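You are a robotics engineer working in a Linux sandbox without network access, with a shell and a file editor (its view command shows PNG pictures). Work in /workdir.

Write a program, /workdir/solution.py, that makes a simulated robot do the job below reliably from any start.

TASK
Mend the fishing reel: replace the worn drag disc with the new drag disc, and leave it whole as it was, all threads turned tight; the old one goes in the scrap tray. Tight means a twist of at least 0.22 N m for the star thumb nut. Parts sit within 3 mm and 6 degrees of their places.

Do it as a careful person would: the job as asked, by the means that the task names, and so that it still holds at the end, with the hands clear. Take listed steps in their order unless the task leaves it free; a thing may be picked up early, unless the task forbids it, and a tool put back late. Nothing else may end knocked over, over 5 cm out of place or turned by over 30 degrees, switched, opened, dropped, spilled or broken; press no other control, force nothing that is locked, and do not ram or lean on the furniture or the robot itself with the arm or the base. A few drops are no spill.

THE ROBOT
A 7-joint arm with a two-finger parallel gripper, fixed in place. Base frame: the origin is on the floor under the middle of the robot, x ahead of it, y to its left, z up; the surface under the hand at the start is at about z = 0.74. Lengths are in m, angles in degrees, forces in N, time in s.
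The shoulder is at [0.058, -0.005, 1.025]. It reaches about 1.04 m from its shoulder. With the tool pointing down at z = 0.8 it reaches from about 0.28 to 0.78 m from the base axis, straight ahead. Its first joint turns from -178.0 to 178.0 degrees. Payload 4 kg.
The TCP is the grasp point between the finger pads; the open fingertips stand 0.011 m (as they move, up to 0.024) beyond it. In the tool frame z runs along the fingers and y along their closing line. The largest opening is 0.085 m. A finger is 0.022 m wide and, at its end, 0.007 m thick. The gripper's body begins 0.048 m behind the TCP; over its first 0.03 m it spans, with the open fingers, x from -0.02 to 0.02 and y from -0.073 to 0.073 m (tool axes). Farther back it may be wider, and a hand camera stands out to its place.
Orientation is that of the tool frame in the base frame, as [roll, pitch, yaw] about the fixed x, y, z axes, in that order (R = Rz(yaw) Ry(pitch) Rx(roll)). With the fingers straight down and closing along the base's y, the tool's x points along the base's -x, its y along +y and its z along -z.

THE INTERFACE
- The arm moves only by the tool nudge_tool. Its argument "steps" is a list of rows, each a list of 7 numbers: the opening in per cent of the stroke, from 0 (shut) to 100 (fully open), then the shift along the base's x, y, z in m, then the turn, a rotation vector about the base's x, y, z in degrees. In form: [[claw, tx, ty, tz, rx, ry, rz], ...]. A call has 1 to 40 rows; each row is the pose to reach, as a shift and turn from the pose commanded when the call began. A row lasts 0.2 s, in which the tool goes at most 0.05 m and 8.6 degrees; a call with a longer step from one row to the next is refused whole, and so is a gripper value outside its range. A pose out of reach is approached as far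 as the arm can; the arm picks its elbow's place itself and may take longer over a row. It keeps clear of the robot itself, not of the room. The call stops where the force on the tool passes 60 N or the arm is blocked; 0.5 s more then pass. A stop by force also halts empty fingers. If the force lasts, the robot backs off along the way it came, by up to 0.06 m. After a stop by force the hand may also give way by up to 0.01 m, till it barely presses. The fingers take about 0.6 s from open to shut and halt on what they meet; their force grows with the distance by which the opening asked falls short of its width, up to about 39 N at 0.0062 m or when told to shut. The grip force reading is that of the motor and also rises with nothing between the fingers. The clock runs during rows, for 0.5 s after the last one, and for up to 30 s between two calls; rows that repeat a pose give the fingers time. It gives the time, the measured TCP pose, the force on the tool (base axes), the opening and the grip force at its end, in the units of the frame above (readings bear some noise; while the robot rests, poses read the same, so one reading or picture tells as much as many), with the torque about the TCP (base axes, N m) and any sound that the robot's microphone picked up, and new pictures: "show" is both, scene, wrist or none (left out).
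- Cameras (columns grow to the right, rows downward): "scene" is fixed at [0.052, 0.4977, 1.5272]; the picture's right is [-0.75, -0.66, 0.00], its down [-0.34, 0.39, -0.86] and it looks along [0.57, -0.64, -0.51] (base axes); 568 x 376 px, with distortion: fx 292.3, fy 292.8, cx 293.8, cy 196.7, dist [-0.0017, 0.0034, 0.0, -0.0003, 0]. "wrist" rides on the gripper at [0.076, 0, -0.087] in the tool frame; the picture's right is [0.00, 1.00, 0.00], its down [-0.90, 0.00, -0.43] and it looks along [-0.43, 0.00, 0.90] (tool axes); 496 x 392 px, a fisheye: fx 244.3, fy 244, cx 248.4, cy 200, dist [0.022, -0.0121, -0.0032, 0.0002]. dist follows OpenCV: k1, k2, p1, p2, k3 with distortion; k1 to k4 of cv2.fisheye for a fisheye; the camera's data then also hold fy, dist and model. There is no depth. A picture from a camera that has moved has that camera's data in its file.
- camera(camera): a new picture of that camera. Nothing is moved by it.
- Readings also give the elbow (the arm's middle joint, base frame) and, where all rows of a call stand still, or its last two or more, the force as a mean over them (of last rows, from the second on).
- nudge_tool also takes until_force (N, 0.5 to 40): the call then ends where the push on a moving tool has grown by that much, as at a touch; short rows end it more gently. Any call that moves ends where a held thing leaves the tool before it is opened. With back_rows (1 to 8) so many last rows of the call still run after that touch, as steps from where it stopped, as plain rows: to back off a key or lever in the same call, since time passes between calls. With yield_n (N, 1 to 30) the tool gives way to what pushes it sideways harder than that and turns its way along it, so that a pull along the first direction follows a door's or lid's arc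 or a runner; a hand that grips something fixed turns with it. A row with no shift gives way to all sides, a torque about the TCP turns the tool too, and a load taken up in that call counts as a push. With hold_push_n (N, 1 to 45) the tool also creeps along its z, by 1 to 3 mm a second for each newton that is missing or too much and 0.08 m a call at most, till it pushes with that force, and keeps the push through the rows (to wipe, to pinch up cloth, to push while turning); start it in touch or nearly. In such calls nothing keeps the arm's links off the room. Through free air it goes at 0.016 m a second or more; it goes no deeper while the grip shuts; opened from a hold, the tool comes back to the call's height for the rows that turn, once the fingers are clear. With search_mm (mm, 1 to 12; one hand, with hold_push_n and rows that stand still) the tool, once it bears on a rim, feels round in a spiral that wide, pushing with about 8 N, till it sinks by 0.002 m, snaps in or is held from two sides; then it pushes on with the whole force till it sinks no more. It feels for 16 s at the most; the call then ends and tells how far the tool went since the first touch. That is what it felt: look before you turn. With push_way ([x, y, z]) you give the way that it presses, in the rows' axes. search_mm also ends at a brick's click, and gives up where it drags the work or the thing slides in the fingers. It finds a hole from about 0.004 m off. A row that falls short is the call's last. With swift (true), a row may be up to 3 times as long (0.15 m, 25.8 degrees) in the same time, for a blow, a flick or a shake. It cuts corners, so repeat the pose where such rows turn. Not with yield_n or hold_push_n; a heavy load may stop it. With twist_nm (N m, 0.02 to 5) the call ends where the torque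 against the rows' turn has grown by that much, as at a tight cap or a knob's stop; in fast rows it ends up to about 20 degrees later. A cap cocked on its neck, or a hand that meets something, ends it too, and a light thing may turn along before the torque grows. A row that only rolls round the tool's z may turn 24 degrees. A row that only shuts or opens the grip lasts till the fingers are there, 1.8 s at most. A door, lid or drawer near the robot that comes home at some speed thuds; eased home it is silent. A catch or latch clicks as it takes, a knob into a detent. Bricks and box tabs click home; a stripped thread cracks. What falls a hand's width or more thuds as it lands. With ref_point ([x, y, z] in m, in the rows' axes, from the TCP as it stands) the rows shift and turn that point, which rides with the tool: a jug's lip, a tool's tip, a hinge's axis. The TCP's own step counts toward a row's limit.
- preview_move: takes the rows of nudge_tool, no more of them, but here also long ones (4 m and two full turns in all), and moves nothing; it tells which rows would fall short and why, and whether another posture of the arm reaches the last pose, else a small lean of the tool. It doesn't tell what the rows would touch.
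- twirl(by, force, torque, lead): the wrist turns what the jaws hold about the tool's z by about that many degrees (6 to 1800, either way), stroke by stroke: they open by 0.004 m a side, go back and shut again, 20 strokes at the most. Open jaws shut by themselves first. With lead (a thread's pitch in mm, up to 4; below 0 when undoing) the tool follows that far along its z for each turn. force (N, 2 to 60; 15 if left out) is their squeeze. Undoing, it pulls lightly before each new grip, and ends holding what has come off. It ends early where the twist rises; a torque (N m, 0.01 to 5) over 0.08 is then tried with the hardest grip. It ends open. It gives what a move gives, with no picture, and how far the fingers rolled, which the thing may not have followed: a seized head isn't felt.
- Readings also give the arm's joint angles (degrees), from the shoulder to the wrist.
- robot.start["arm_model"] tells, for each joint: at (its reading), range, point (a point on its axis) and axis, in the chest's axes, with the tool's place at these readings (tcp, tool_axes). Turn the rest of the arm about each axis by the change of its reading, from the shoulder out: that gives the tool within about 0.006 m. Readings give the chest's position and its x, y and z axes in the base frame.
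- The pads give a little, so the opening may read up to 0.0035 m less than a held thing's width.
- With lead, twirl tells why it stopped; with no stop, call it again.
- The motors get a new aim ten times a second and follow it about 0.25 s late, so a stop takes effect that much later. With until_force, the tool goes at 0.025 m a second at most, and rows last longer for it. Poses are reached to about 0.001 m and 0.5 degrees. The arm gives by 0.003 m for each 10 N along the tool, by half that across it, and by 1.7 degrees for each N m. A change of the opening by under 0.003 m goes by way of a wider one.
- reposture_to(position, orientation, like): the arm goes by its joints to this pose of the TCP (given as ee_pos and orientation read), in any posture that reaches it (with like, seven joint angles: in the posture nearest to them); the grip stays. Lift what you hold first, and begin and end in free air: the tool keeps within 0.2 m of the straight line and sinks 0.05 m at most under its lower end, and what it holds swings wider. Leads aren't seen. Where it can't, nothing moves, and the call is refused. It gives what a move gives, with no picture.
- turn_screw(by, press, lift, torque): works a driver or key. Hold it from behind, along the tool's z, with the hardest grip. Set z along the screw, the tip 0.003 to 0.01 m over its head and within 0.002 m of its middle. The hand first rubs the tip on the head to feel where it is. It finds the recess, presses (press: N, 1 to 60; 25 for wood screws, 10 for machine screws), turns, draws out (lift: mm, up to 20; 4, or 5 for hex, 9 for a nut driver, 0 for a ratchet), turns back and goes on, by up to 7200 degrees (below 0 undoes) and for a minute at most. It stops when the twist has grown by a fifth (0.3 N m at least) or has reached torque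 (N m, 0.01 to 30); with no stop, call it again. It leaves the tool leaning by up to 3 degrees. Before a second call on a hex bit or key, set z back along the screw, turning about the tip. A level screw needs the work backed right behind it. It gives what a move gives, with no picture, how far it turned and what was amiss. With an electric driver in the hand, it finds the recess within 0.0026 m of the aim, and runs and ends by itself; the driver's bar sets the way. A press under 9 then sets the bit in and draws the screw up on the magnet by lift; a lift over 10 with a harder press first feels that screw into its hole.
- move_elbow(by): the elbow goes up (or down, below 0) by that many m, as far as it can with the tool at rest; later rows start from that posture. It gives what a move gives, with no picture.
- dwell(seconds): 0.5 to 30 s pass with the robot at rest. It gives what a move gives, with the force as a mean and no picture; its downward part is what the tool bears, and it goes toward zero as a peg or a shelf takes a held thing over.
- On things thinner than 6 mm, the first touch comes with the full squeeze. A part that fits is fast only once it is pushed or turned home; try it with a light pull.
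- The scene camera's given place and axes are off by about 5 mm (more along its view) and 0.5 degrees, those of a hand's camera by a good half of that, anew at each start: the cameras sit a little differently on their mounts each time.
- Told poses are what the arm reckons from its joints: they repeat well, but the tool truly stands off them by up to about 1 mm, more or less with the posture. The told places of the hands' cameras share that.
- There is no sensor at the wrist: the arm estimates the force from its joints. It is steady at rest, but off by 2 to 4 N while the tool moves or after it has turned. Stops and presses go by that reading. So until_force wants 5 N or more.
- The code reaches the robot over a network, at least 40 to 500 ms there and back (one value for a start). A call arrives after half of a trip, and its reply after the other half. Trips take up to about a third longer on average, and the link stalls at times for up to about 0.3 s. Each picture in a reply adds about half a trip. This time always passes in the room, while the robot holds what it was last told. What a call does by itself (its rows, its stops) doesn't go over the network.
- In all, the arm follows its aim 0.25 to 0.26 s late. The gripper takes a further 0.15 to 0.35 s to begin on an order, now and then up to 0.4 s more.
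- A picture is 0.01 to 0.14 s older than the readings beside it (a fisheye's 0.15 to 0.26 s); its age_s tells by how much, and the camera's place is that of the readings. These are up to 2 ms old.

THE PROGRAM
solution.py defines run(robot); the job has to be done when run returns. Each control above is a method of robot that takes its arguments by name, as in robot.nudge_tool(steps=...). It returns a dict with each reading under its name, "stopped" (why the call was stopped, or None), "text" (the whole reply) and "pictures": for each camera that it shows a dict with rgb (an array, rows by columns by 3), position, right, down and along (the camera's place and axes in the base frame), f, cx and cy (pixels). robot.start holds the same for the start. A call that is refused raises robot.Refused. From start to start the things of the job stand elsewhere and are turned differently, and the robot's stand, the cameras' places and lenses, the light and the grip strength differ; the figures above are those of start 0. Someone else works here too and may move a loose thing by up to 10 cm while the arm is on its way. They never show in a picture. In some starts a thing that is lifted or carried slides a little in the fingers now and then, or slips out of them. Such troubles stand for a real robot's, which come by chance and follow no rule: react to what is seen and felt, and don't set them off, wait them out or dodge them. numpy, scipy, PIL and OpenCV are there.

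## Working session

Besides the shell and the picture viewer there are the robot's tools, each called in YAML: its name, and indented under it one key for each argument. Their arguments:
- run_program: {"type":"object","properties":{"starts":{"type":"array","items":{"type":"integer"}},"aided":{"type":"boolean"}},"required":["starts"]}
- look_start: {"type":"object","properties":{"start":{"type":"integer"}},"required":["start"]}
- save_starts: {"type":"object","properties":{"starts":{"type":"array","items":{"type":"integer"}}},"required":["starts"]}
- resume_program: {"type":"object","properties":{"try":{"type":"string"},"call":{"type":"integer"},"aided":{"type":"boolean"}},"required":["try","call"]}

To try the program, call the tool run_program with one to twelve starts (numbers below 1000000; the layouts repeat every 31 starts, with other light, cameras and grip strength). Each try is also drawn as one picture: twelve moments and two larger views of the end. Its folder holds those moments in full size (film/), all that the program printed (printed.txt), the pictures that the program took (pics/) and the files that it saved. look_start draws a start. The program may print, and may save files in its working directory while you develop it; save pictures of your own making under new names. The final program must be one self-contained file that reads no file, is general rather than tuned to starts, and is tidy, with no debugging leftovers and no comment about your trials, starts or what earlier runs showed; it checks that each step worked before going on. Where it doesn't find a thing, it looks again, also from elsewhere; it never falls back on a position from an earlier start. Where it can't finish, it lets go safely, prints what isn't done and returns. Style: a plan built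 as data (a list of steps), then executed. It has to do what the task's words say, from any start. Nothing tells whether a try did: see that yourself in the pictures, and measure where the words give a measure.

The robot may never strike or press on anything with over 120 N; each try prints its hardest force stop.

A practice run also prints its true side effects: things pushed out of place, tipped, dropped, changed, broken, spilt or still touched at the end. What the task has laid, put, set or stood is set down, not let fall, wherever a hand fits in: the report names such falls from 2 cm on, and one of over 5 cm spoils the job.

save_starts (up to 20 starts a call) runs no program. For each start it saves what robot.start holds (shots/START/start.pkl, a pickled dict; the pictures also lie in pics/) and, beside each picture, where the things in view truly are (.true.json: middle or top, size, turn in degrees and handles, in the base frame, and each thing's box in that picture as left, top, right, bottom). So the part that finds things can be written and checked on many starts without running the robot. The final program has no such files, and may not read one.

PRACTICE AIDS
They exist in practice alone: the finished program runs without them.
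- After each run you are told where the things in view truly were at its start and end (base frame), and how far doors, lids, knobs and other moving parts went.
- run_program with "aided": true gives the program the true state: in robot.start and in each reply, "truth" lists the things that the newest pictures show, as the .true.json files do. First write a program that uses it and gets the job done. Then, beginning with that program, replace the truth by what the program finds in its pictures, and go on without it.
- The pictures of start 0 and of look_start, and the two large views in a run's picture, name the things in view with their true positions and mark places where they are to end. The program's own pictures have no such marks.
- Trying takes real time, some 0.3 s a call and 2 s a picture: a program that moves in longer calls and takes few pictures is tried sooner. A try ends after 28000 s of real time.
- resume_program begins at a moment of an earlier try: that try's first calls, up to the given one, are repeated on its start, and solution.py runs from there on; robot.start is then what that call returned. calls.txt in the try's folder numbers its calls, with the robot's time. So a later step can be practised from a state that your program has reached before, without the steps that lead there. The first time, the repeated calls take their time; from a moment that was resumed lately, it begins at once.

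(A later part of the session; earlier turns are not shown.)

run_program:
  starts: [2,5,6,27,123,124,125,126,127,128]
  aided: true

```text
start 2: the program ran to its end; ended at 1663 s after 885 calls; force stops 0; side effects: none; picture: runs/040_start2/film.png
truly, at the start (base frame, m): reel spool middle [0.594, 0.34, 0.799], turned -45.0 degrees; new drag disc middle [0.537, 0.486, 0.744], turned -51.0 degrees; pressure plate middle [0.594, 0.34, 0.826], turned -45.0 degrees; star thumb nut middle [0.594, 0.34, 0.839], turned -45.0 degrees; spindle cap middle [0.594, 0.34, 0.856], turned -45.0 degrees; worn drag disc middle [0.594, 0.34, 0.815], turned -45.0 degrees; reel scrap top [0.626, 0.179, 0.744], turned -43.0 degrees
truly, at the end (base frame, m): reel spool middle [0.594, 0.339, 0.799], turned -45.0 degrees; new drag disc middle [0.594, 0.34, 0.815], turned -101.0 degrees; pressure plate middle [0.594, 0.339, 0.826], turned 135.0 degrees; star thumb nut middle [0.594, 0.34, 0.839], turned -115.0 degrees; spindle cap middle [0.594, 0.34, 0.856], turned 79.0 degrees; worn drag disc middle [0.628, 0.181, 0.748], turned -47.0 degrees; reel scrap top [0.627, 0.179, 0.744], turned -43.0 degrees; scrap tray middle [0.627, 0.179, 0.751], turned -43.0 degrees
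DROP spindle cap 84 -38
Trouble in the step 'pull the spindle cap off and set it aside': the spindle cap slipped out of the fingers
DROP star thumb nut 60 -26
Trouble in the step 'unscrew the star thumb nut and set it aside': the star thumb nut slipped out of the fingers
DROP pressure plate 13 -64
Trouble in the step 'lift the pressure plate off and set it aside': the pressure plate slipped out of the fingers
DROP new drag disc 82 -21
Trouble in the step 'put the new drag disc on': the new drag disc slipped out of the fingers
Trouble in the step 'put the star thumb nut back and turn it tight': the arm did not arrive (out of reach)
TWIST [0.52, 0.44, 0.42] 0.63 0.71 0.0436 0.833 True
DROP spindle cap 15 -11
Trouble in the step 'put the spindle cap back and press it home': the spindle cap slipped out of the fingers
Trouble in the step 'put the spindle cap back and press it home': the arm did not arrive (out of reach)
Trouble in the step 'put the spindle cap back and press it home': the arm did not arrive (out of reach)
Trouble in the step 'put the spindle cap back and press it home': the spindle cap does not stay upright
Trouble in the step 'put the spindle cap back and press it home': the arm did not arrive (out of reach)
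Trouble in the step 'put the spindle cap back and press it home': the arm did not arrive (out of reach)
The reel is mended, and the worn disc lies in the scrap tray.
cpu 75 calls 885 clock 1663.0

start 5: the program ran to its end; ended at 1462 s after 823 calls; force stops 0; side effects: none; picture: runs/040_start5/film.png
truly, at the start (base frame, m): reel spool middle [0.558, 0.446, 0.799], turned -45.0 degrees; new drag disc middle [0.332, 0.456, 0.744], turned 139.0 degrees; pressure plate middle [0.558, 0.446, 0.826], turned -45.0 degrees; star thumb nut middle [0.558, 0.446, 0.839], turned -45.0 degrees; spindle cap middle [0.558, 0.446, 0.856], turned -45.0 degrees; worn drag disc middle [0.558, 0.446, 0.815], turned -45.0 degrees; reel scrap top [0.554, 0.249, 0.744], turned -66.0 degrees
truly, at the end (base frame, m): reel spool middle [0.559, 0.446, 0.799], turned -45.0 degrees; new drag disc middle [0.558, 0.445, 0.815], turned -38.0 degrees; pressure plate middle [0.558, 0.446, 0.826], turned -99.0 degrees; star thumb nut middle [0.558, 0.446, 0.839], turned -118.0 degrees; spindle cap middle [0.558, 0.446, 0.856], turned 59.0 degrees; worn drag disc middle [0.556, 0.251, 0.748], turned -44.0 degrees; reel scrap top [0.554, 0.249, 0.744], turned -66.0 degrees; scrap tray middle [0.554, 0.249, 0.751], turned -66.0 degrees
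DROP spindle cap 71 31
Trouble in the step 'pull the spindle cap off and set it aside': the spindle cap slipped out of the fingers
Trouble in the step 'pull the spindle cap off and set it aside': there was no room to grip the spindle cap
DROP star thumb nut 60 -3
Trouble in the step 'unscrew the star thumb nut and set it aside': the star thumb nut slipped out of the fingers
DROP pressure plate 50 -51
Trouble in the step 'lift the pressure plate off and set it aside': the pressure plate slipped out of the fingers
DROP new drag disc 70 49
Trouble in the step 'put the new drag disc on': the new drag disc slipped out of the fingers
Trouble in the step 'put the new drag disc on': the fingers missed the new drag disc
Trouble in the step 'put the new drag disc on': the fingers missed the new drag disc
Trouble in the step 'put the star thumb nut back and turn it tight': the fingers missed the star thumb nut
Trouble in the step 'put the star thumb nut back and turn it tight': the fingers missed the star thumb nut
TWIST [0.57, 0.33, 0.58] 0.75 0.94 0.0437 0.833 True
Trouble in the step 'put the spindle cap back and press it home': the spindle cap does not stay upright
The reel is mended, and the worn disc lies in the scrap tray.
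cpu 82 calls 823 clock 1462.2

start 6: the program ran to its end; ended at 1197 s after 536 calls; force stops 0; side effects: none; picture: runs/040_start6/film.png
truly, at the start (base frame, m): reel spool middle [0.523, 0.481, 0.799], turned -45.0 degrees; new drag disc middle [0.378, 0.596, 0.744], turned -16.0 degrees; pressure plate middle [0.523, 0.481, 0.826], turned -45.0 degrees; star thumb nut middle [0.523, 0.481, 0.839], turned -45.0 degrees; spindle cap middle [0.523, 0.481, 0.856], turned -45.0 degrees; worn drag disc middle [0.523, 0.481, 0.815], turned -45.0 degrees; reel scrap top [0.6, 0.318, 0.744], turned -67.0 degrees; scrap tray middle [0.6, 0.318, 0.751], turned -67.0 degrees
truly, at the end (base frame, m): reel spool middle [0.523, 0.481, 0.799], turned -46.0 degrees; new drag disc middle [0.523, 0.481, 0.815], turned -115.0 degrees; pressure plate middle [0.524, 0.481, 0.826], turned -74.0 degrees; star thumb nut middle [0.523, 0.481, 0.839], turned -109.0 degrees; spindle cap middle [0.523, 0.481, 0.856], turned 110.0 degrees; worn drag disc middle [0.605, 0.31, 0.748], turned -47.0 degrees; reel scrap top [0.603, 0.309, 0.744], turned -64.0 degrees; scrap tray middle [0.603, 0.309, 0.751], turned -64.0 degrees; reel leaflet middle [0.787, 0.531, 0.873], turned -63.0 degrees
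DROP pressure plate 56 65
Trouble in the step 'lift the pressure plate off and set it aside': the pressure plate slipped out of the fingers
DROP new drag disc 29 -75
Trouble in the step 'put the new drag disc on': the new drag disc slipped out of the fingers
TWIST [0.69, 0.54, 0.7] 0.44 0.71 0.0432 0.833 True
DROP spindle cap 76 -25
Trouble in the step 'put the spindle cap back and press it home': the spindle cap slipped out of the fingers
The reel is mended, and the worn disc lies in the scrap tray.
cpu 38 calls 536 clock 1196.4

start 27: the program ran to its end; ended at 944 s after 520 calls; force stops 0; side effects: none; picture: runs/040_start27/film.png
truly, at the start (base frame, m): reel spool middle [0.558, 0.446, 0.799], turned -45.0 degrees; new drag disc middle [0.466, 0.417, 0.744], turned -121.0 degrees; pressure plate middle [0.558, 0.446, 0.826], turned -45.0 degrees; star thumb nut middle [0.558, 0.446, 0.839], turned -45.0 degrees; spindle cap middle [0.558, 0.446, 0.856], turned -45.0 degrees; worn drag disc middle [0.558, 0.446, 0.815], turned -45.0 degrees; reel scrap top [0.518, 0.277, 0.744], turned -70.0 degrees; scrap tray middle [0.518, 0.277, 0.751], turned -70.0 degrees
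truly, at the end (base frame, m): reel spool middle [0.559, 0.446, 0.799], turned -45.0 degrees; new drag disc middle [0.558, 0.446, 0.815], turned 18.0 degrees; pressure plate middle [0.423, 0.618, 0.746], turned -154.0 degrees; star thumb nut middle [0.416, 0.507, 0.746], turned 54.0 degrees; spindle cap middle [0.377, 0.373, 0.747], turned -168.0 degrees; worn drag disc middle [0.516, 0.279, 0.748], turned 26.0 degrees; reel scrap top [0.518, 0.277, 0.744], turned -70.0 degrees; coil pin middle [0.219, 0.721, 0.768], turned -45.0 degrees; mosquito coil middle [0.275, 0.778, 0.778], turned -45.0 degrees; coil rest middle [0.251, 0.753, 0.761], turned -45.0 degrees
DROP spindle cap 57 -15
Trouble in the step 'pull the spindle cap off and set it aside': the spindle cap slipped out of the fingers
Trouble in the step 'pull the spindle cap off and set it aside': the spindle cap slipped out of the fingers
Trouble in the step 'pull the spindle cap off and set it aside': there was no room to grip the spindle cap
DROP star thumb nut 33 72
Trouble in the step 'unscrew the star thumb nut and set it aside': the star thumb nut slipped out of the fingers
DROP pressure plate 62 -73
Trouble in the step 'lift the pressure plate off and set it aside': the pressure plate slipped out of the fingers
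DROP worn drag disc 10 41
Trouble in the step 'lay the worn drag disc in the scrap tray': the worn drag disc slipped out of the fingers
DROP new drag disc 71 -34
Trouble in the step 'put the new drag disc on': the new drag disc slipped out of the fingers
Trouble in the step 'put the pressure plate back': the fingers missed the pressure plate
Trouble in the step 'put the pressure plate back': the fingers missed the pressure plate
Trouble in the step 'put the pressure plate back': there was no room to grip the pressure plate
Trouble in the step 'put the pressure plate back': there was no room to grip the pressure plate
Trouble in the step 'put the pressure plate back': there was no room to grip the pressure plate
Trouble in the step 'put the pressure plate back': there was no room to grip the pressure plate
Trouble in the step 'put the pressure plate back': there was no room to grip the pressure plate
Trouble in the step 'put the pressure plate back': there was no room to grip the pressure plate
Not done: put the pressure plate back; put the star thumb nut back and turn it tight; put the spindle cap back and press it home; see that the worn drag disc still lies in the scrap tray; take the hand away
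cpu 70 calls 520 clock 944.3

start 123: the program ran to its end; ended at 1399 s after 774 calls; force stops 0; side effects: none; picture: runs/040_start123/film.png
truly, at the start (base frame, m): reel spool middle [0.08, 0.61, 0.799], turned 0.0 degrees; new drag disc middle [0.102, 0.501, 0.744], turned 71.0 degrees; pressure plate middle [0.08, 0.61, 0.826], turned 0.0 degrees; star thumb nut middle [0.08, 0.61, 0.839], turned 0.0 degrees; spindle cap middle [0.08, 0.61, 0.856], turned 0.0 degrees; worn drag disc middle [0.08, 0.61, 0.815], turned 0.0 degrees; reel scrap top [0.26, 0.567, 0.744], turned -28.0 degrees; scrap tray middle [0.26, 0.567, 0.751], turned -28.0 degrees
truly, at the end (base frame, m): reel spool middle [0.081, 0.61, 0.799], turned -3.0 degrees; new drag disc middle [0.081, 0.61, 0.815], turned 67.0 degrees; pressure plate middle [0.08, 0.61, 0.826], turned -170.0 degrees; star thumb nut middle [0.08, 0.61, 0.839], turned -16.0 degrees; spindle cap middle [0.08, 0.61, 0.856], turned -54.0 degrees; worn drag disc middle [0.266, 0.56, 0.748], turned 1.0 degrees; reel scrap top [0.269, 0.562, 0.744], turned -25.0 degrees; scrap tray middle [0.269, 0.562, 0.751], turned -25.0 degrees
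DROP spindle cap 10 22
Trouble in the step 'pull the spindle cap off and set it aside': the spindle cap slipped out of the fingers
DROP star thumb nut 63 53
Trouble in the step 'unscrew the star thumb nut and set it aside': the star thumb nut slipped out of the fingers
DROP pressure plate 80 59
Trouble in the step 'lift the pressure plate off and set it aside': the pressure plate slipped out of the fingers
Trouble in the step 'lift the pressure plate off and set it aside': the fingers missed the pressure plate
Trouble in the step 'lift the pressure plate off and set it aside': the fingers missed the pressure plate
Trouble in the step 'lift the pressure plate off and set it aside': the pressure plate slipped out of the fingers
Trouble in the step 'lift the pressure plate off and set it aside': the arm did not arrive (out of reach)
DROP worn drag disc 83 -45
Trouble in the step 'lay the worn drag disc in the scrap tray': the worn drag disc slipped out of the fingers
Trouble in the step 'put the pressure plate back': the arm did not arrive (out of reach)
Trouble in the step 'put the pressure plate back': the arm did not arrive (out of reach)
DROP pressure plate 38 -73
Trouble in the step 'put the pressure plate back': the pressure plate slipped out of the fingers
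Trouble in the step 'put the star thumb nut back and turn it tight': the arm did not arrive (out of reach)
TWIST [0.77, 0.59, 0.47] 0.86 1.0 0.0437 0.833 True
DROP spindle cap 20 -26
Trouble in the step 'put the spindle cap back and press it home': the spindle cap slipped out of the fingers
Trouble in the step 'put the spindle cap back and press it home': there was no room to grip the spindle cap
Trouble in the step 'put the spindle cap back and press it home': the arm did not arrive (out of reach)
Trouble in the step 'put the spindle cap back and press it home': the arm did not arrive (out of reach)
Trouble in the step 'put the spindle cap back and press it home': the arm did not arrive (out of reach)
Trouble in the step 'put the spindle cap back and press it home': the arm did not arrive (out of reach)
The reel is mended, and the worn disc lies in the scrap tray.
cpu 71 calls 774 clock 1398.7

start 124: the program ran to its end; ended at 1273 s after 646 calls; force stops 0; side effects: none; picture: runs/040_start124/film.png
truly, at the start (base frame, m): reel spool middle [0.61, -0.08, 0.799], turned -90.0 degrees; new drag disc middle [0.483, 0.136, 0.744], turned -70.0 degrees; pressure plate middle [0.61, -0.08, 0.826], turned -90.0 degrees; star thumb nut middle [0.61, -0.08, 0.839], turned -90.0 degrees; spindle cap middle [0.61, -0.08, 0.856], turned -90.0 degrees; worn drag disc middle [0.61, -0.08, 0.815], turned -90.0 degrees; reel scrap top [0.624, -0.277, 0.744], turned -81.0 degrees; scrap tray middle [0.624, -0.277, 0.751], turned -81.0 degrees
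truly, at the end (base frame, m): reel spool middle [0.61, -0.08, 0.799], turned -90.0 degrees; new drag disc middle [0.611, -0.08, 0.815], turned -38.0 degrees; pressure plate middle [0.611, -0.08, 0.826], turned -71.0 degrees; star thumb nut middle [0.61, -0.08, 0.839], turned -103.0 degrees; spindle cap middle [0.61, -0.08, 0.856], turned -42.0 degrees; worn drag disc middle [0.626, -0.278, 0.748], turned 84.0 degrees; reel scrap top [0.624, -0.277, 0.744], turned -81.0 degrees; scrap tray middle [0.624, -0.277, 0.751], turned -81.0 degrees; reel leaflet middle [0.912, -0.214, 0.873], turned -89.0 degrees
DROP star thumb nut 63 3
Trouble in the step 'unscrew the star thumb nut and set it aside': the star thumb nut slipped out of the fingers
DROP pressure plate 30 25
Trouble in the step 'lift the pressure plate off and set it aside': the pressure plate slipped out of the fingers
DROP worn drag disc 45 1
Trouble in the step 'lay the worn drag disc in the scrap tray': the worn drag disc slipped out of the fingers
Trouble in the step 'lay the worn drag disc in the scrap tray': the worn drag disc is not where it should be
Trouble in the step 'lay the worn drag disc in the scrap tray': the worn drag disc is not where it should be
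DROP new drag disc 84 -65
Trouble in the step 'put the new drag disc on': the new drag disc slipped out of the fingers
DROP star thumb nut 32 52
Trouble in the step 'put the star thumb nut back and turn it tight': the star thumb nut slipped out of the fingers
Trouble in the step 'put the star thumb nut back and turn it tight': the star thumb nut slipped out of the fingers
TWIST [0.59, 0.66, 0.88] 0.85 1.0 0.0437 0.833 True
DROP spindle cap 8 -77
Trouble in the step 'put the spindle cap back and press it home': the spindle cap slipped out of the fingers
The reel is mended, and the worn disc lies in the scrap tray.
cpu 56 calls 646 clock 1272.6

start 125: the program ran to its end; ended at 980 s after 539 calls; force stops 0; side effects: none; picture: runs/040_start125/film.png
truly, at the start (base frame, m): reel spool middle [0.488, 0.446, 0.799], turned -45.0 degrees; new drag disc middle [0.372, 0.561, 0.744], turned -2.0 degrees; pressure plate middle [0.488, 0.446, 0.826], turned -45.0 degrees; star thumb nut middle [0.488, 0.446, 0.839], turned -45.0 degrees; spindle cap middle [0.488, 0.446, 0.856], turned -45.0 degrees; worn drag disc middle [0.488, 0.446, 0.815], turned -45.0 degrees; reel scrap top [0.642, 0.291, 0.744], turned -78.0 degrees; scrap tray middle [0.642, 0.291, 0.751], turned -78.0 degrees
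truly, at the end (base frame, m): reel spool middle [0.488, 0.446, 0.799], turned -45.0 degrees; new drag disc middle [0.488, 0.446, 0.815], turned -69.0 degrees; pressure plate middle [0.353, 0.519, 0.746], turned -168.0 degrees; star thumb nut middle [0.335, 0.549, 0.746], turned 125.0 degrees; spindle cap middle [0.371, 0.352, 0.747], turned -45.0 degrees; worn drag disc middle [0.641, 0.292, 0.748], turned -15.0 degrees; reel scrap top [0.642, 0.291, 0.744], turned -78.0 degrees; mosquito coil middle [0.205, 0.778, 0.778], turned -45.0 degrees; coil pin middle [0.148, 0.721, 0.768], turned -45.0 degrees; coil rest middle [0.18, 0.753, 0.761], turned -45.0 degrees
DROP star thumb nut 10 -67
Trouble in the step 'unscrew the star thumb nut and set it aside': the star thumb nut slipped out of the fingers
DROP worn drag disc 25 73
Trouble in the step 'lay the worn drag disc in the scrap tray': the worn drag disc slipped out of the fingers
Trouble in the step 'put the new drag disc on': the new drag disc is not where it should be
DROP new drag disc 70 77
Trouble in the step 'put the new drag disc on': the new drag disc slipped out of the fingers
Trouble in the step 'put the pressure plate back': the fingers missed the pressure plate
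DROP pressure plate 83 -58
Trouble in the step 'put the pressure plate back': the pressure plate slipped out of the fingers
Trouble in the step 'put the pressure plate back': the fingers missed the pressure plate
Trouble in the step 'put the pressure plate back': the fingers missed the pressure plate
Trouble in the step 'put the pressure plate back': the fingers missed the pressure plate
Trouble in the step 'put the pressure plate back': the fingers missed the pressure plate
Trouble in the step 'put the pressure plate back': the fingers missed the pressure plate
Trouble in the step 'put the pressure plate back': the fingers missed the pressure plate
Not done: put the pressure plate back; put the star thumb nut back and turn it tight; put the spindle cap back and press it home; see that the worn drag disc still lies in the scrap tray; take the hand away
cpu 59 calls 539 clock 980.2

start 126: the program ran to its end; ended at 631 s after 360 calls; force stops 0; side effects: none; picture: runs/040_start126/film.png
truly, at the start (base frame, m): reel spool middle [0.594, 0.34, 0.799], turned -45.0 degrees; new drag disc middle [0.537, 0.486, 0.744], turned -51.0 degrees; pressure plate middle [0.594, 0.34, 0.826], turned -45.0 degrees; star thumb nut middle [0.594, 0.34, 0.839], turned -45.0 degrees; spindle cap middle [0.594, 0.34, 0.856], turned -45.0 degrees; worn drag disc middle [0.594, 0.34, 0.815], turned -45.0 degrees; reel scrap top [0.626, 0.179, 0.744], turned -43.0 degrees
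truly, at the end (base frame, m): reel spool middle [0.594, 0.339, 0.799], turned -46.0 degrees; new drag disc middle [0.537, 0.486, 0.744], turned -51.0 degrees; pressure plate middle [0.468, 0.289, 0.746], turned 33.0 degrees; star thumb nut middle [0.482, 0.243, 0.746], turned 136.0 degrees; spindle cap middle [0.338, 0.567, 0.748], turned 141.0 degrees; worn drag disc middle [0.386, 0.232, 0.744], turned -60.0 degrees; reel scrap top [0.626, 0.179, 0.744], turned -43.0 degrees
DROP spindle cap 23 13
Trouble in the step 'pull the spindle cap off and set it aside': the spindle cap slipped out of the fingers
DROP pressure plate 13 -32
Trouble in the step 'lift the pressure plate off and set it aside': the pressure plate slipped out of the fingers
DROP worn drag disc 67 -29
Trouble in the step 'lay the worn drag disc in the scrap tray': the worn drag disc slipped out of the fingers
Trouble in the step 'lay the worn drag disc in the scrap tray': there is no room to set the worn drag disc down
Trouble in the step 'lay the worn drag disc in the scrap tray': there is no room to set the worn drag disc down
Trouble in the step 'lay the worn drag disc in the scrap tray': there is no room to set the worn drag disc down
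Trouble in the step 'lay the worn drag disc in the scrap tray': there is no room to set the worn drag disc down
Trouble in the step 'lay the worn drag disc in the scrap tray': there is no room to set the worn drag disc down
Trouble in the step 'lay the worn drag disc in the scrap tray': there is no room to set the worn drag disc down
Trouble in the step 'lay the worn drag disc in the scrap tray': there is no room to set the worn drag disc down
Not done: lay the worn drag disc in the scrap tray; put the new drag disc on; put the pressure plate back; put the star thumb nut back and turn it tight; put the spindle cap back and press it home; see that the worn drag disc still lies in the scrap tray; take the hand away
cpu 36 calls 360 clock 631.0

start 127: the program ran to its end; ended at 1274 s after 638 calls; force stops 0; side effects: none; picture: runs/040_start127/film.png
truly, at the start (base frame, m): reel spool middle [0.18, 0.61, 0.799], turned 0.0 degrees; new drag disc middle [0.151, 0.432, 0.744], turned 126.0 degrees; pressure plate middle [0.18, 0.61, 0.826], turned 0.0 degrees; star thumb nut middle [0.18, 0.61, 0.839], turned 0.0 degrees; spindle cap middle [0.18, 0.61, 0.856], turned 0.0 degrees; worn drag disc middle [0.18, 0.61, 0.815], turned 0.0 degrees; reel scrap top [0.328, 0.513, 0.744], turned 5.0 degrees; scrap tray middle [0.328, 0.513, 0.751], turned 5.0 degrees
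truly, at the end (base frame, m): reel spool middle [0.18, 0.61, 0.799], turned 0.0 degrees; new drag disc middle [0.18, 0.611, 0.815], turned 126.0 degrees; pressure plate middle [0.18, 0.611, 0.826], turned -97.0 degrees; star thumb nut middle [0.18, 0.61, 0.839], turned -128.0 degrees; spindle cap middle [0.18, 0.61, 0.856], turned -57.0 degrees; worn drag disc middle [0.327, 0.514, 0.748], turned 29.0 degrees; reel scrap top [0.328, 0.513, 0.744], turned 5.0 degrees; scrap tray middle [0.328, 0.513, 0.751], turned 5.0 degrees
DROP star thumb nut 26 -59
Trouble in the step 'unscrew the star thumb nut and set it aside': the star thumb nut slipped out of the fingers
DROP pressure plate 60 -6
Trouble in the step 'put the pressure plate back': the pressure plate slipped out of the fingers
TWIST [0.53, 0.69, 0.57] 0.58 0.65 0.0437 0.833 True
Trouble in the step 'put the spindle cap back and press it home': the spindle cap is not where it should be
Trouble in the step 'put the spindle cap back and press it home': the spindle cap slipped out of the fingers
The reel is mended, and the worn disc lies in the scrap tray.
cpu 50 calls 638 clock 1273.9

start 128: the program ran to its end; ended at 1089 s after 599 calls; force stops 0; side effects: none; picture: runs/040_start128/film.png
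truly, at the start (base frame, m): reel spool middle [0.61, -0.18, 0.799], turned -90.0 degrees; new drag disc middle [0.398, -0.216, 0.744], turned 124.0 degrees; pressure plate middle [0.61, -0.18, 0.826], turned -90.0 degrees; star thumb nut middle [0.61, -0.18, 0.839], turned -90.0 degrees; spindle cap middle [0.61, -0.18, 0.856], turned -90.0 degrees; worn drag disc middle [0.61, -0.18, 0.815], turned -90.0 degrees; reel scrap top [0.625, -0.418, 0.744], turned -110.0 degrees; scrap tray middle [0.625, -0.418, 0.751], turned -110.0 degrees
truly, at the end (base frame, m): reel spool middle [0.61, -0.18, 0.799], turned -90.0 degrees; new drag disc middle [0.611, -0.18, 0.815], turned -58.0 degrees; pressure plate middle [0.611, -0.18, 0.826], turned 169.0 degrees; star thumb nut middle [0.61, -0.18, 0.839], turned -95.0 degrees; spindle cap middle [0.61, -0.18, 0.856], turned -90.0 degrees; worn drag disc middle [0.627, -0.418, 0.748], turned -51.0 degrees; reel scrap top [0.625, -0.418, 0.744], turned -110.0 degrees; scrap tray middle [0.625, -0.418, 0.751], turned -110.0 degrees
DROP star thumb nut 42 45
Trouble in the step 'unscrew the star thumb nut and set it aside': the star thumb nut slipped out of the fingers
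DROP worn drag disc 74 -71
Trouble in the step 'lay the worn drag disc in the scrap tray': the worn drag disc slipped out of the fingers
Trouble in the step 'put the new drag disc on': the fingers missed the new drag disc
DROP new drag disc 50 68
Trouble in the step 'put the new drag disc on': the new drag disc slipped out of the fingers
DROP pressure plate 72 74
Trouble in the step 'put the pressure plate back': the pressure plate slipped out of the fingers
DROP star thumb nut 33 -55
Trouble in the step 'put the star thumb nut back and turn it tight': the star thumb nut slipped out of the fingers
Trouble in the step 'put the star thumb nut back and turn it tight': the star thumb nut slipped out of the fingers
TWIST [0.51, 0.43, 0.64] 0.46 0.65 0.0437 0.833 True
The reel is mended, and the worn disc lies in the scrap tray.
cpu 51 calls 599 clock 1089.0
```

```bash
cd /workdir && for s in 2 123; do echo == $s; grep -B3 "did not arrive" runs/040_start$s/log.txt | cut -c1-330; done
```

```text
== 2
414 set_down>release [0.4241, 0.3486, 0.7635] [180.0, 40.1, 60.3] F [-0.4, -0.8, -0.9] T 0.0 g 0.0625 j 53 76 16 37 -5 106 18 
415 set_down>release [0.4301, 0.359, 0.7795] [180.0, 40.1, 60.3] F [1.7, -0.5, 0.3] T -0.17 g 0.0625 j 52 78 16 31 -5 111 17 
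416 set_down>rise [0.4306, 0.3592, 0.8591] [179.9, 39.6, 60.2] F [1.7, 0.3, -1.5] T -0.08 g 0.0625 j 52 71 14 30 -2 117 18 ['out of reach, approached as far as the arm can: row 3 (row 3: joint 6 at its end (1 is at the shoulder); short by 0.007 m and 0.0 degrees)']
  #!! Trouble in the step 'put the star thumb nut back and turn it tight': the arm did not arrive (out of reach)
--
  # grasp spindle cap [379.11 400.36 766.09 220.   -25.71  30.64] pitch 50 False 0.016
570 pick_up>travel [0.3981, 0.4162, 0.895] [180.0, 0.0, 39.9] F [0.5, -1.7, -1.6] T -0.21 g 0.0851 j 58 38 13 81 -9 62 -4 
571 pick_up>travel [0.3909, 0.4092, 0.895] [179.9, 34.9, 40.1] F [1.4, -0.5, -1.8] T -0.17 g 0.0317 j 48 68 -2 29 -4 118 -10 ['out of reach, approached as far as the arm can: row 5 (row 5: joint 6 at its end (1 is at the shoulder); short by 0.002 m and 5.0 degrees)']
  #!! Trouble in the step 'put the spindle cap back and press it home': the arm did not arrive (out of reach)
  # grasp spindle cap [375.78 397.56 767.13 220.   -25.71  30.64] pitch 50 False 0.016
572 pick_up>travel [0.3897, 0.4088, 0.8953] [179.9, 35.0, 39.6] F [1.6, -0.2, -0.4] T -0.13 g 0.0317 j 48 67 -2 30 -4 118 -10 ['out of reach, approached as far as the arm can: row 1 (row 1: joint 6 at its end (1 is at the shoulder); short by 0.006 m and 5.0 degrees)']
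  #!! Trouble in the step 'put the spindle cap back and press it home': the arm did not arrive (out of reach)
--
836 set_down>release [0.4333, 0.3108, 0.7612] [179.5, -69.9, -84.7] F [-1.5, 2.1, 2.5] T 0.36 g 0.0323 j 67 92 34 30 10 116 -134 
837 set_down>release [0.4307, 0.3267, 0.7679] [-178.9, -68.9, -84.8] F [0.1, 0.6, 0.4] T 0.05 g 0.0323 j 72 94 56 28 -9 117 -127 
838 set_down>rise [0.4307, 0.3267, 0.7683] [-178.8, -68.9, -84.9] F [0.8, 0.5, 0.1] T -0.04 g 0.0323 j 72 94 56 28 -9 117 -127 ['out of reach, approached as far as the arm can: row 1 (row 1: joint 6 at its end (1 is at the shoulder); short by 0.024 m and 2.0 degrees)']
  #!! Trouble in the step 'put the spindle cap back and press it home': the arm did not arrive (out of reach)
839 look_from>travel [0.4309, 0.3287, 0.8878] [-177.7, -68.4, -85.3] F [-1.2, 1.9, -0.2] T 0.27 g 0.0323 j 76 83 60 37 -3 117 -118 ['out of reach, approached as far as the arm can: row 5 (row 5: joint 6 at its end (1 is at the shoulder); short by 0.008 m and 1.0 degrees)']
  #!! Trouble in the step 'put the spindle cap back and press it home': the arm did not arrive (out of reach)
== 123
321 set_down>release [-0.0382, 0.4969, 0.7843] [179.9, 40.0, 120.0] F [1.1, -1.4, -1.5] T -0.12 g 0.0535 j 117 77 42 38 -24 109 29 
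322 set_down>rise [-0.0379, 0.4977, 0.8964] [179.7, 39.2, 119.9] F [0.1, 0.5, -1.6] T -0.23 g 0.0535 j 112 67 20 34 -4 117 22 
323 look_from>travel [0.0424, 0.4584, 0.8499] [177.1, 6.6, 95.4] F [0.1, 0.4, 1.0] T -0.33 g 0.0852 j 108 38 23 94 -12 57 14 ["out of reach, approached as far as the arm can: row 8 (row 8: the arm would meet the robot's body; short by 0.008 m and 3.0 degrees)"]
  #!! Trouble in the step 'lift the pressure plate off and set it aside': the arm did not arrive (out of reach)
--
  # confirm d=0.3 new drag disc at [ 78.73 609.79 815.5 ] tilt 0 err [-0.27 -0.21 -0.  ] true tilt 0 dyaw 20
  # grasp pressure plate [-18.5  452.68 760.67 150.   -35.   -60.62] pitch -110 False 0.016
426 pick_up>travel [-0.0268, 0.474, 0.8958] [161.4, -62.5, -8.5] F [-1.6, 2.1, -3.0] T -0.21 g 0.0533 j 132 78 54 40 -2 117 -112 ['out of reach, approached as far as the arm can: row 23 (row 23: joint 6 at its end (1 is at the shoulder); short by 0.007 m and 5.0 degrees)']
  #!! Trouble in the step 'put the pressure plate back': the arm did not arrive (out of reach)
  # grasp pressure plate [-18.5  452.68 760.67 150.   -35.   -60.62] pitch -110 False 0.016
427 pick_up>travel [-0.0283, 0.4738, 0.8967] [164.1, -63.3, -11.5] F [-1.5, 0.1, -0.8] T 0.19 g 0.0533 j 132 78 54 40 -2 118 -114 ['out of reach, approached as far as the arm can: row 1 (row 1: joint 6 at its end (1 is at the shoulder); short by 0.004 m and 3.0 degrees)']
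  #!! Trouble in the step 'put the pressure plate back': the arm did not arrive (out of reach)
--
494 set_down>release [-0.0564, 0.4802, 0.7701] [-179.4, -69.9, -21.1] F [0.3, 2.0, -0.9] T -0.08 g 0.0547 j 129 91 26 28 18 118 -136 
495 set_down>rise [-0.0558, 0.4793, 0.895] [-179.5, -70.0, -21.0] F [-2.2, 2.0, -0.7] T -0.24 g 0.0547 j 137 82 56 38 1 118 -118 
496 look_from>travel [0.0246, 0.4593, 0.8949] [159.1, -4.9, 57.4] F [0.0, -1.6, -2.4] T 0.25 g 0.0847 j 124 40 32 87 -1 68 -41 ["out of reach, approached as far as the arm can: row 17 (row 17: the arm would meet the robot's body; short by 0.005 m and 6.0 degrees)"]
  #!! Trouble in the step 'put the star thumb nut back and turn it tight': the arm did not arrive (out of reach)
--
722 set_down>release [-0.0039, 0.4451, 0.7599] [-179.4, -69.1, -35.2] F [2.8, -1.5, 0.9] T -0.14 g 0.0317 j 129 91 49 38 -7 115 -133 
723 set_down>release [-0.0195, 0.4545, 0.7679] [-179.3, -68.2, -34.2] F [1.3, -2.0, -2.2] T 0.13 g 0.0317 j 125 88 29 34 9 117 -141 
724 set_down>rise [-0.0195, 0.4546, 0.7681] [-179.3, -68.2, -34.2] F [1.3, -1.2, -2.4] T 0.05 g 0.0317 j 125 88 29 34 9 117 -141 ['out of reach, approached as far as the arm can: row 1 (row 1: joint 6 at its end (1 is at the shoulder); short by 0.024 m and 2.0 degrees)']
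  #!! Trouble in the step 'put the spindle cap back and press it home': the arm did not arrive (out of reach)
725 look_from>travel [-0.0202, 0.4559, 0.8373] [-178.3, -67.8, -34.6] F [1.1, -0.2, -2.5] T -0.03 g 0.0317 j 129 82 40 40 4 117 -133 ['out of reach, approached as far as the arm can: row 3 (row 3: joint 6 at its end (1 is at the shoulder); short by 0.007 m and 1.0 degrees)']
  #!! Trouble in the step 'put the spindle cap back and press it home': the arm did not arrive (out of reach)
726 look_from>travel [-0.0216, 0.4573, 0.8576] [-177.3, -67.3, -35.0] F [0.2, 0.3, -2.5] T 0.05 g 0.0317 j 130 80 41 41 4 117 -132 ['out of reach, approached as far as the arm can: row 1 (row 1: joint 6 at its end (1 is at the shoulder); short by 0.009 m and 1.0 degrees)']
  #!! Trouble in the step 'put the spindle cap back and press it home': the arm did not arrive (out of reach)
727 look_from>travel [-0.0229, 0.4582, 0.882] [-176.4, -66.8, -35.3] F [1.7, -0.7, -3.2] T 0.03 g 0.0317 j 133 80 54 43 -3 118 -125 ['out of reach, approached as far as the arm can: row 2 (row 2: joint 6 at its end (1 is at the shoulder); short by 0.013 m and 1.0 degrees)']
  #!! Trouble in the step 'put the spindle cap back and press it home': the arm did not arrive (out of reach)
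```

```bash
cd /workdir && for s in 27 125 126; do echo == $s; grep "  # \|#!!" runs/040_start$s/log.txt | tail -32 | cut -c1-170; done
```

```text
== 27
  #!! DROP new drag disc 71 -34
  #!! Trouble in the step 'put the new drag disc on': the new drag disc slipped out of the fingers
  # found new drag disc at [466.82 375.41 744.5 ] tilt 0 err [-0.18  0.41  0.  ] true tilt 180 dyaw -4
  # grasp new drag disc [466.82 375.41 765.   255.01   0.     0.  ] pitch 0.0 True 0.016
  # confirm d=0.4 new drag disc at [466.82 375.04 744.5 ] tilt 0 err [-0.18  0.04  0.  ] true tilt 180 dyaw -4
  # grasp new drag disc [466.82 375.04 765.   255.01   0.     0.  ] pitch 0.0 True 0.016
  # confirm d=0.8 new drag disc at [466.7  374.29 744.5 ] tilt 0 err [-0.3  -0.71  0.  ] true tilt 180 dyaw -4
  # closed new drag disc pulled [ 0.11  0.11 -0.2 ] 0.0376
  # sighted [557.95 446.16 740.  ] 45.0 [-1.05  0.16] mount [-3.81  0.64 -7.51  0.13 -0.27 -0.11 -0.05]
  # confirm d=0.5 new drag disc at [557.58 446.54 815.5 ] tilt 0 err [-0.42  0.54 -0.  ] true tilt 180 dyaw 27
  # grasp pressure plate [384.64 545.22 767.43 315.   -21.21 -21.21] pitch 150 False 0.016
  #!! Trouble in the step 'put the pressure plate back': the fingers missed the pressure plate
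  # found pressure plate at [396.74 534.75 758.5 ] tilt 0 err [ 0.74 -1.25  6.5 ] true tilt 20 dyaw 15
  # grasp pressure plate [396.74 534.75 782.    90.     0.     0.  ] pitch 0.0 True 0.016
  # confirm d=0.6 pressure plate at [396.86 534.12 758.5 ] tilt 0 err [ 0.86 -1.88  6.5 ] true tilt 20 dyaw 15
  # grasp pressure plate [396.86 534.12 782.    90.     0.     0.  ] pitch 0.0 True 0.016
  # confirm d=1.4 pressure plate at [397.99 533.37 758.5 ] tilt 0 err [ 1.99 -2.63  6.5 ] true tilt 20 dyaw 15
  #!! Trouble in the step 'put the pressure plate back': the fingers missed the pressure plate
  # found pressure plate at [416.61 595.62 746.5 ] tilt 0 err [-1.39 -1.38  0.  ] true tilt 0 dyaw 4
  #!! Trouble in the step 'put the pressure plate back': there was no room to grip the pressure plate
  # found pressure plate at [422.49 617.87 746.5 ] tilt 0 err [-0.51 -0.13  0.  ] true tilt 0 dyaw 4
  #!! Trouble in the step 'put the pressure plate back': there was no room to grip the pressure plate
  # found pressure plate at [422.24 617.75 746.5 ] tilt 0 err [-0.76 -0.25  0.  ] true tilt 0 dyaw 4
  #!! Trouble in the step 'put the pressure plate back': there was no room to grip the pressure plate
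  # found pressure plate at [422.49 618.   746.5 ] tilt 0 err [-0.51 -0.    0.  ] true tilt 0 dyaw 4
  #!! Trouble in the step 'put the pressure plate back': there was no room to grip the pressure plate
  # found pressure plate at [422.49 617.87 746.5 ] tilt 0 err [-0.51 -0.13  0.  ] true tilt 0 dyaw 4
  #!! Trouble in the step 'put the pressure plate back': there was no room to grip the pressure plate
  # found pressure plate at [422.24 617.75 746.5 ] tilt 0 err [-0.76 -0.25  0.  ] true tilt 0 dyaw 4
  #!! Trouble in the step 'put the pressure plate back': there was no room to grip the pressure plate
  #!! Not done: put the pressure plate back; put the star thumb nut back and turn it tight; put the spindle cap back and press it home; see that the worn drag disc still 
  #!! cpu 70 calls 520 clock 944.3
== 125
  # found pressure plate at [351.99 518.42 754.5 ] tilt 0 err [-1.01 -0.58  8.  ] true tilt 180 dyaw -27
  # grasp pressure plate [351.99 518.42 778.   255.01   0.     0.  ] pitch 0.0 True 0.016
  # confirm d=0.8 pressure plate at [352.49 519.05 754.5 ] tilt 0 err [-0.51  0.05  8.  ] true tilt 180 dyaw -27
  # grasp pressure plate [352.49 519.05 778.   210.01   0.     0.  ] pitch 0.0 True 0.016
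  # confirm d=1.3 pressure plate at [351.62 518.05 754.5 ] tilt 0 err [-1.38 -0.95  8.  ] true tilt 180 dyaw -27
  #!! Trouble in the step 'put the pressure plate back': the fingers missed the pressure plate
  # found pressure plate at [351.87 518.55 754.5 ] tilt 0 err [-1.13 -0.45  8.  ] true tilt 180 dyaw -27
  # grasp pressure plate [351.87 518.55 778.   255.01   0.     0.  ] pitch 0.0 True 0.016
  # confirm d=0.8 pressure plate at [352.62 518.67 754.5 ] tilt 0 err [-0.38 -0.33  8.  ] true tilt 180 dyaw -27
  # grasp pressure plate [352.62 518.67 778.   210.01   0.     0.  ] pitch 0.0 True 0.016
  # confirm d=1.2 pressure plate at [351.62 518.05 754.5 ] tilt 0 err [-1.38 -0.95  8.  ] true tilt 180 dyaw -27
  #!! Trouble in the step 'put the pressure plate back': the fingers missed the pressure plate
  # found pressure plate at [351.87 518.8  754.5 ] tilt 0 err [-1.13 -0.2   8.  ] true tilt 180 dyaw -27
  # grasp pressure plate [351.87 518.8  778.   225.01   0.     0.  ] pitch 0.0 True 0.016
  # confirm d=0.6 pressure plate at [352.24 518.3  754.5 ] tilt 0 err [-0.76 -0.7   8.  ] true tilt 180 dyaw -27
  # grasp pressure plate [352.24 518.3  778.   255.01   0.     0.  ] pitch 0.0 True 0.016
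  # confirm d=0.5 pressure plate at [351.87 517.92 754.5 ] tilt 0 err [-1.13 -1.08  8.  ] true tilt 180 dyaw -27
  #!! Trouble in the step 'put the pressure plate back': the fingers missed the pressure plate
  # found pressure plate at [351.99 518.55 754.5 ] tilt 0 err [-1.01 -0.45  8.  ] true tilt 180 dyaw -27
  # grasp pressure plate [351.99 518.55 778.   195.01   0.     0.  ] pitch 0.0 True 0.016
  # confirm d=0.5 pressure plate at [352.37 518.92 754.5 ] tilt 0 err [-0.63 -0.08  8.  ] true tilt 180 dyaw -27
  # grasp pressure plate [352.37 518.92 778.   255.01   0.     0.  ] pitch 0.0 True 0.016
  # confirm d=1.0 pressure plate at [352.24 517.92 754.5 ] tilt 0 err [-0.76 -1.08  8.  ] true tilt 180 dyaw -27
  #!! Trouble in the step 'put the pressure plate back': the fingers missed the pressure plate
  # found pressure plate at [351.99 518.8  754.5 ] tilt 0 err [-1.01 -0.2   8.  ] true tilt 180 dyaw -27
  # grasp pressure plate [351.99 518.8  778.   210.01   0.     0.  ] pitch 0.0 True 0.016
  # confirm d=1.3 pressure plate at [353.12 518.17 754.5 ] tilt 0 err [ 0.12 -0.83  8.  ] true tilt 180 dyaw -27
  # grasp pressure plate [353.12 518.17 778.   180.01   0.     0.  ] pitch 0.0 True 0.016
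  # confirm d=1.5 pressure plate at [351.62 518.17 754.5 ] tilt 0 err [-1.38 -0.83  8.  ] true tilt 180 dyaw -27
  #!! Trouble in the step 'put the pressure plate back': the fingers missed the pressure plate
  #!! Not done: put the pressure plate back; put the star thumb nut back and turn it tight; put the spindle cap back and press it home; see that the worn drag disc still 
  #!! cpu 59 calls 539 clock 980.2
== 126
  # found spindle cap at [337.69 566.07 747.97] tilt 90 err [-0.31 -0.93 -0.03] true tilt 86 dyaw 29
  # confirm d=0.7 star thumb nut at [594.19 340.57 839.  ] tilt 0 err [0.19 0.57 0.  ] true tilt 0 dyaw 0
  # found star thumb nut at [481.5  243.88 746.  ] tilt 0 err [-0.5  -0.12  0.  ] true tilt 0 dyaw 1
  # grasp pressure plate [594.19 339.82 850.   225.06   0.     0.  ] pitch 0.0 True 0.016
  # closed pressure plate pulled [ 0.08 -0.05 -0.1 ] 0.0241
  #!! DROP pressure plate 13 -32
  #!! Trouble in the step 'lift the pressure plate off and set it aside': the pressure plate slipped out of the fingers
  # found pressure plate at [469.92 289.84 746.5 ] tilt 0 err [-0.08  0.84  0.  ] true tilt 0 dyaw 11
  # grasp worn drag disc [594.19 339.82 836.   225.06   0.     0.  ] pitch 0.0 True 0.016
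  # closed worn drag disc pulled [ 0.15 -0.26  0.  ] 0.0374
  #!! DROP worn drag disc 67 -29
  #!! Trouble in the step 'lay the worn drag disc in the scrap tray': the worn drag disc slipped out of the fingers
  # found worn drag disc at [497.42 290.71 760.17] tilt 82 err [-2.58  1.71  2.17] true tilt 90 dyaw -25
  # grasp worn drag disc [498.47 283.4  777.72 278.18  -1.98  -0.28] pitch 80 False 0.008
  # closed worn drag disc pulled [-0.1  -0.16  0.59] 0.0364
  # confirm d=1.0 scrap tray at [626.37 181.08 751.  ] tilt 0 err [0.37 2.08 0.  ] true tilt 0 dyaw 0
  #!! Trouble in the step 'lay the worn drag disc in the scrap tray': there is no room to set the worn drag disc down
  # confirm d=0.5 scrap tray at [626.74 180.7  751.  ] tilt 0 err [0.74 1.7  0.  ] true tilt 0 dyaw 1
  #!! Trouble in the step 'lay the worn drag disc in the scrap tray': there is no room to set the worn drag disc down
  # confirm d=0.8 scrap tray at [626.49 181.45 751.  ] tilt 0 err [0.49 2.45 0.  ] true tilt 0 dyaw 0
  #!! Trouble in the step 'lay the worn drag disc in the scrap tray': there is no room to set the worn drag disc down
  # confirm d=0.4 scrap tray at [626.62 181.08 751.  ] tilt 0 err [0.62 2.08 0.  ] true tilt 0 dyaw 1
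  #!! Trouble in the step 'lay the worn drag disc in the scrap tray': there is no room to set the worn drag disc down
  # confirm d=0.9 scrap tray at [626.62 181.95 751.  ] tilt 0 err [0.62 2.95 0.  ] true tilt 0 dyaw 1
  #!! Trouble in the step 'lay the worn drag disc in the scrap tray': there is no room to set the worn drag disc down
  # confirm d=1.0 scrap tray at [626.49 180.95 751.  ] tilt 0 err [0.49 1.95 0.  ] true tilt 0 dyaw 0
  #!! Trouble in the step 'lay the worn drag disc in the scrap tray': there is no room to set the worn drag disc down
  # confirm d=0.2 scrap tray at [626.49 180.7  751.  ] tilt 0 err [0.49 1.7  0.  ] true tilt 0 dyaw 1
  #!! Trouble in the step 'lay the worn drag disc in the scrap tray': there is no room to set the worn drag disc down
  # found worn drag disc at [385.62 231.63 744.5 ] tilt 0 err [-0.38 -0.37  0.  ] true tilt 0 dyaw 23
  #!! Not done: lay the worn drag disc in the scrap tray; put the new drag disc on; put the pressure plate back; put the star thumb nut back and turn it tight; put the sp
  #!! cpu 36 calls 360 clock 631.0
```

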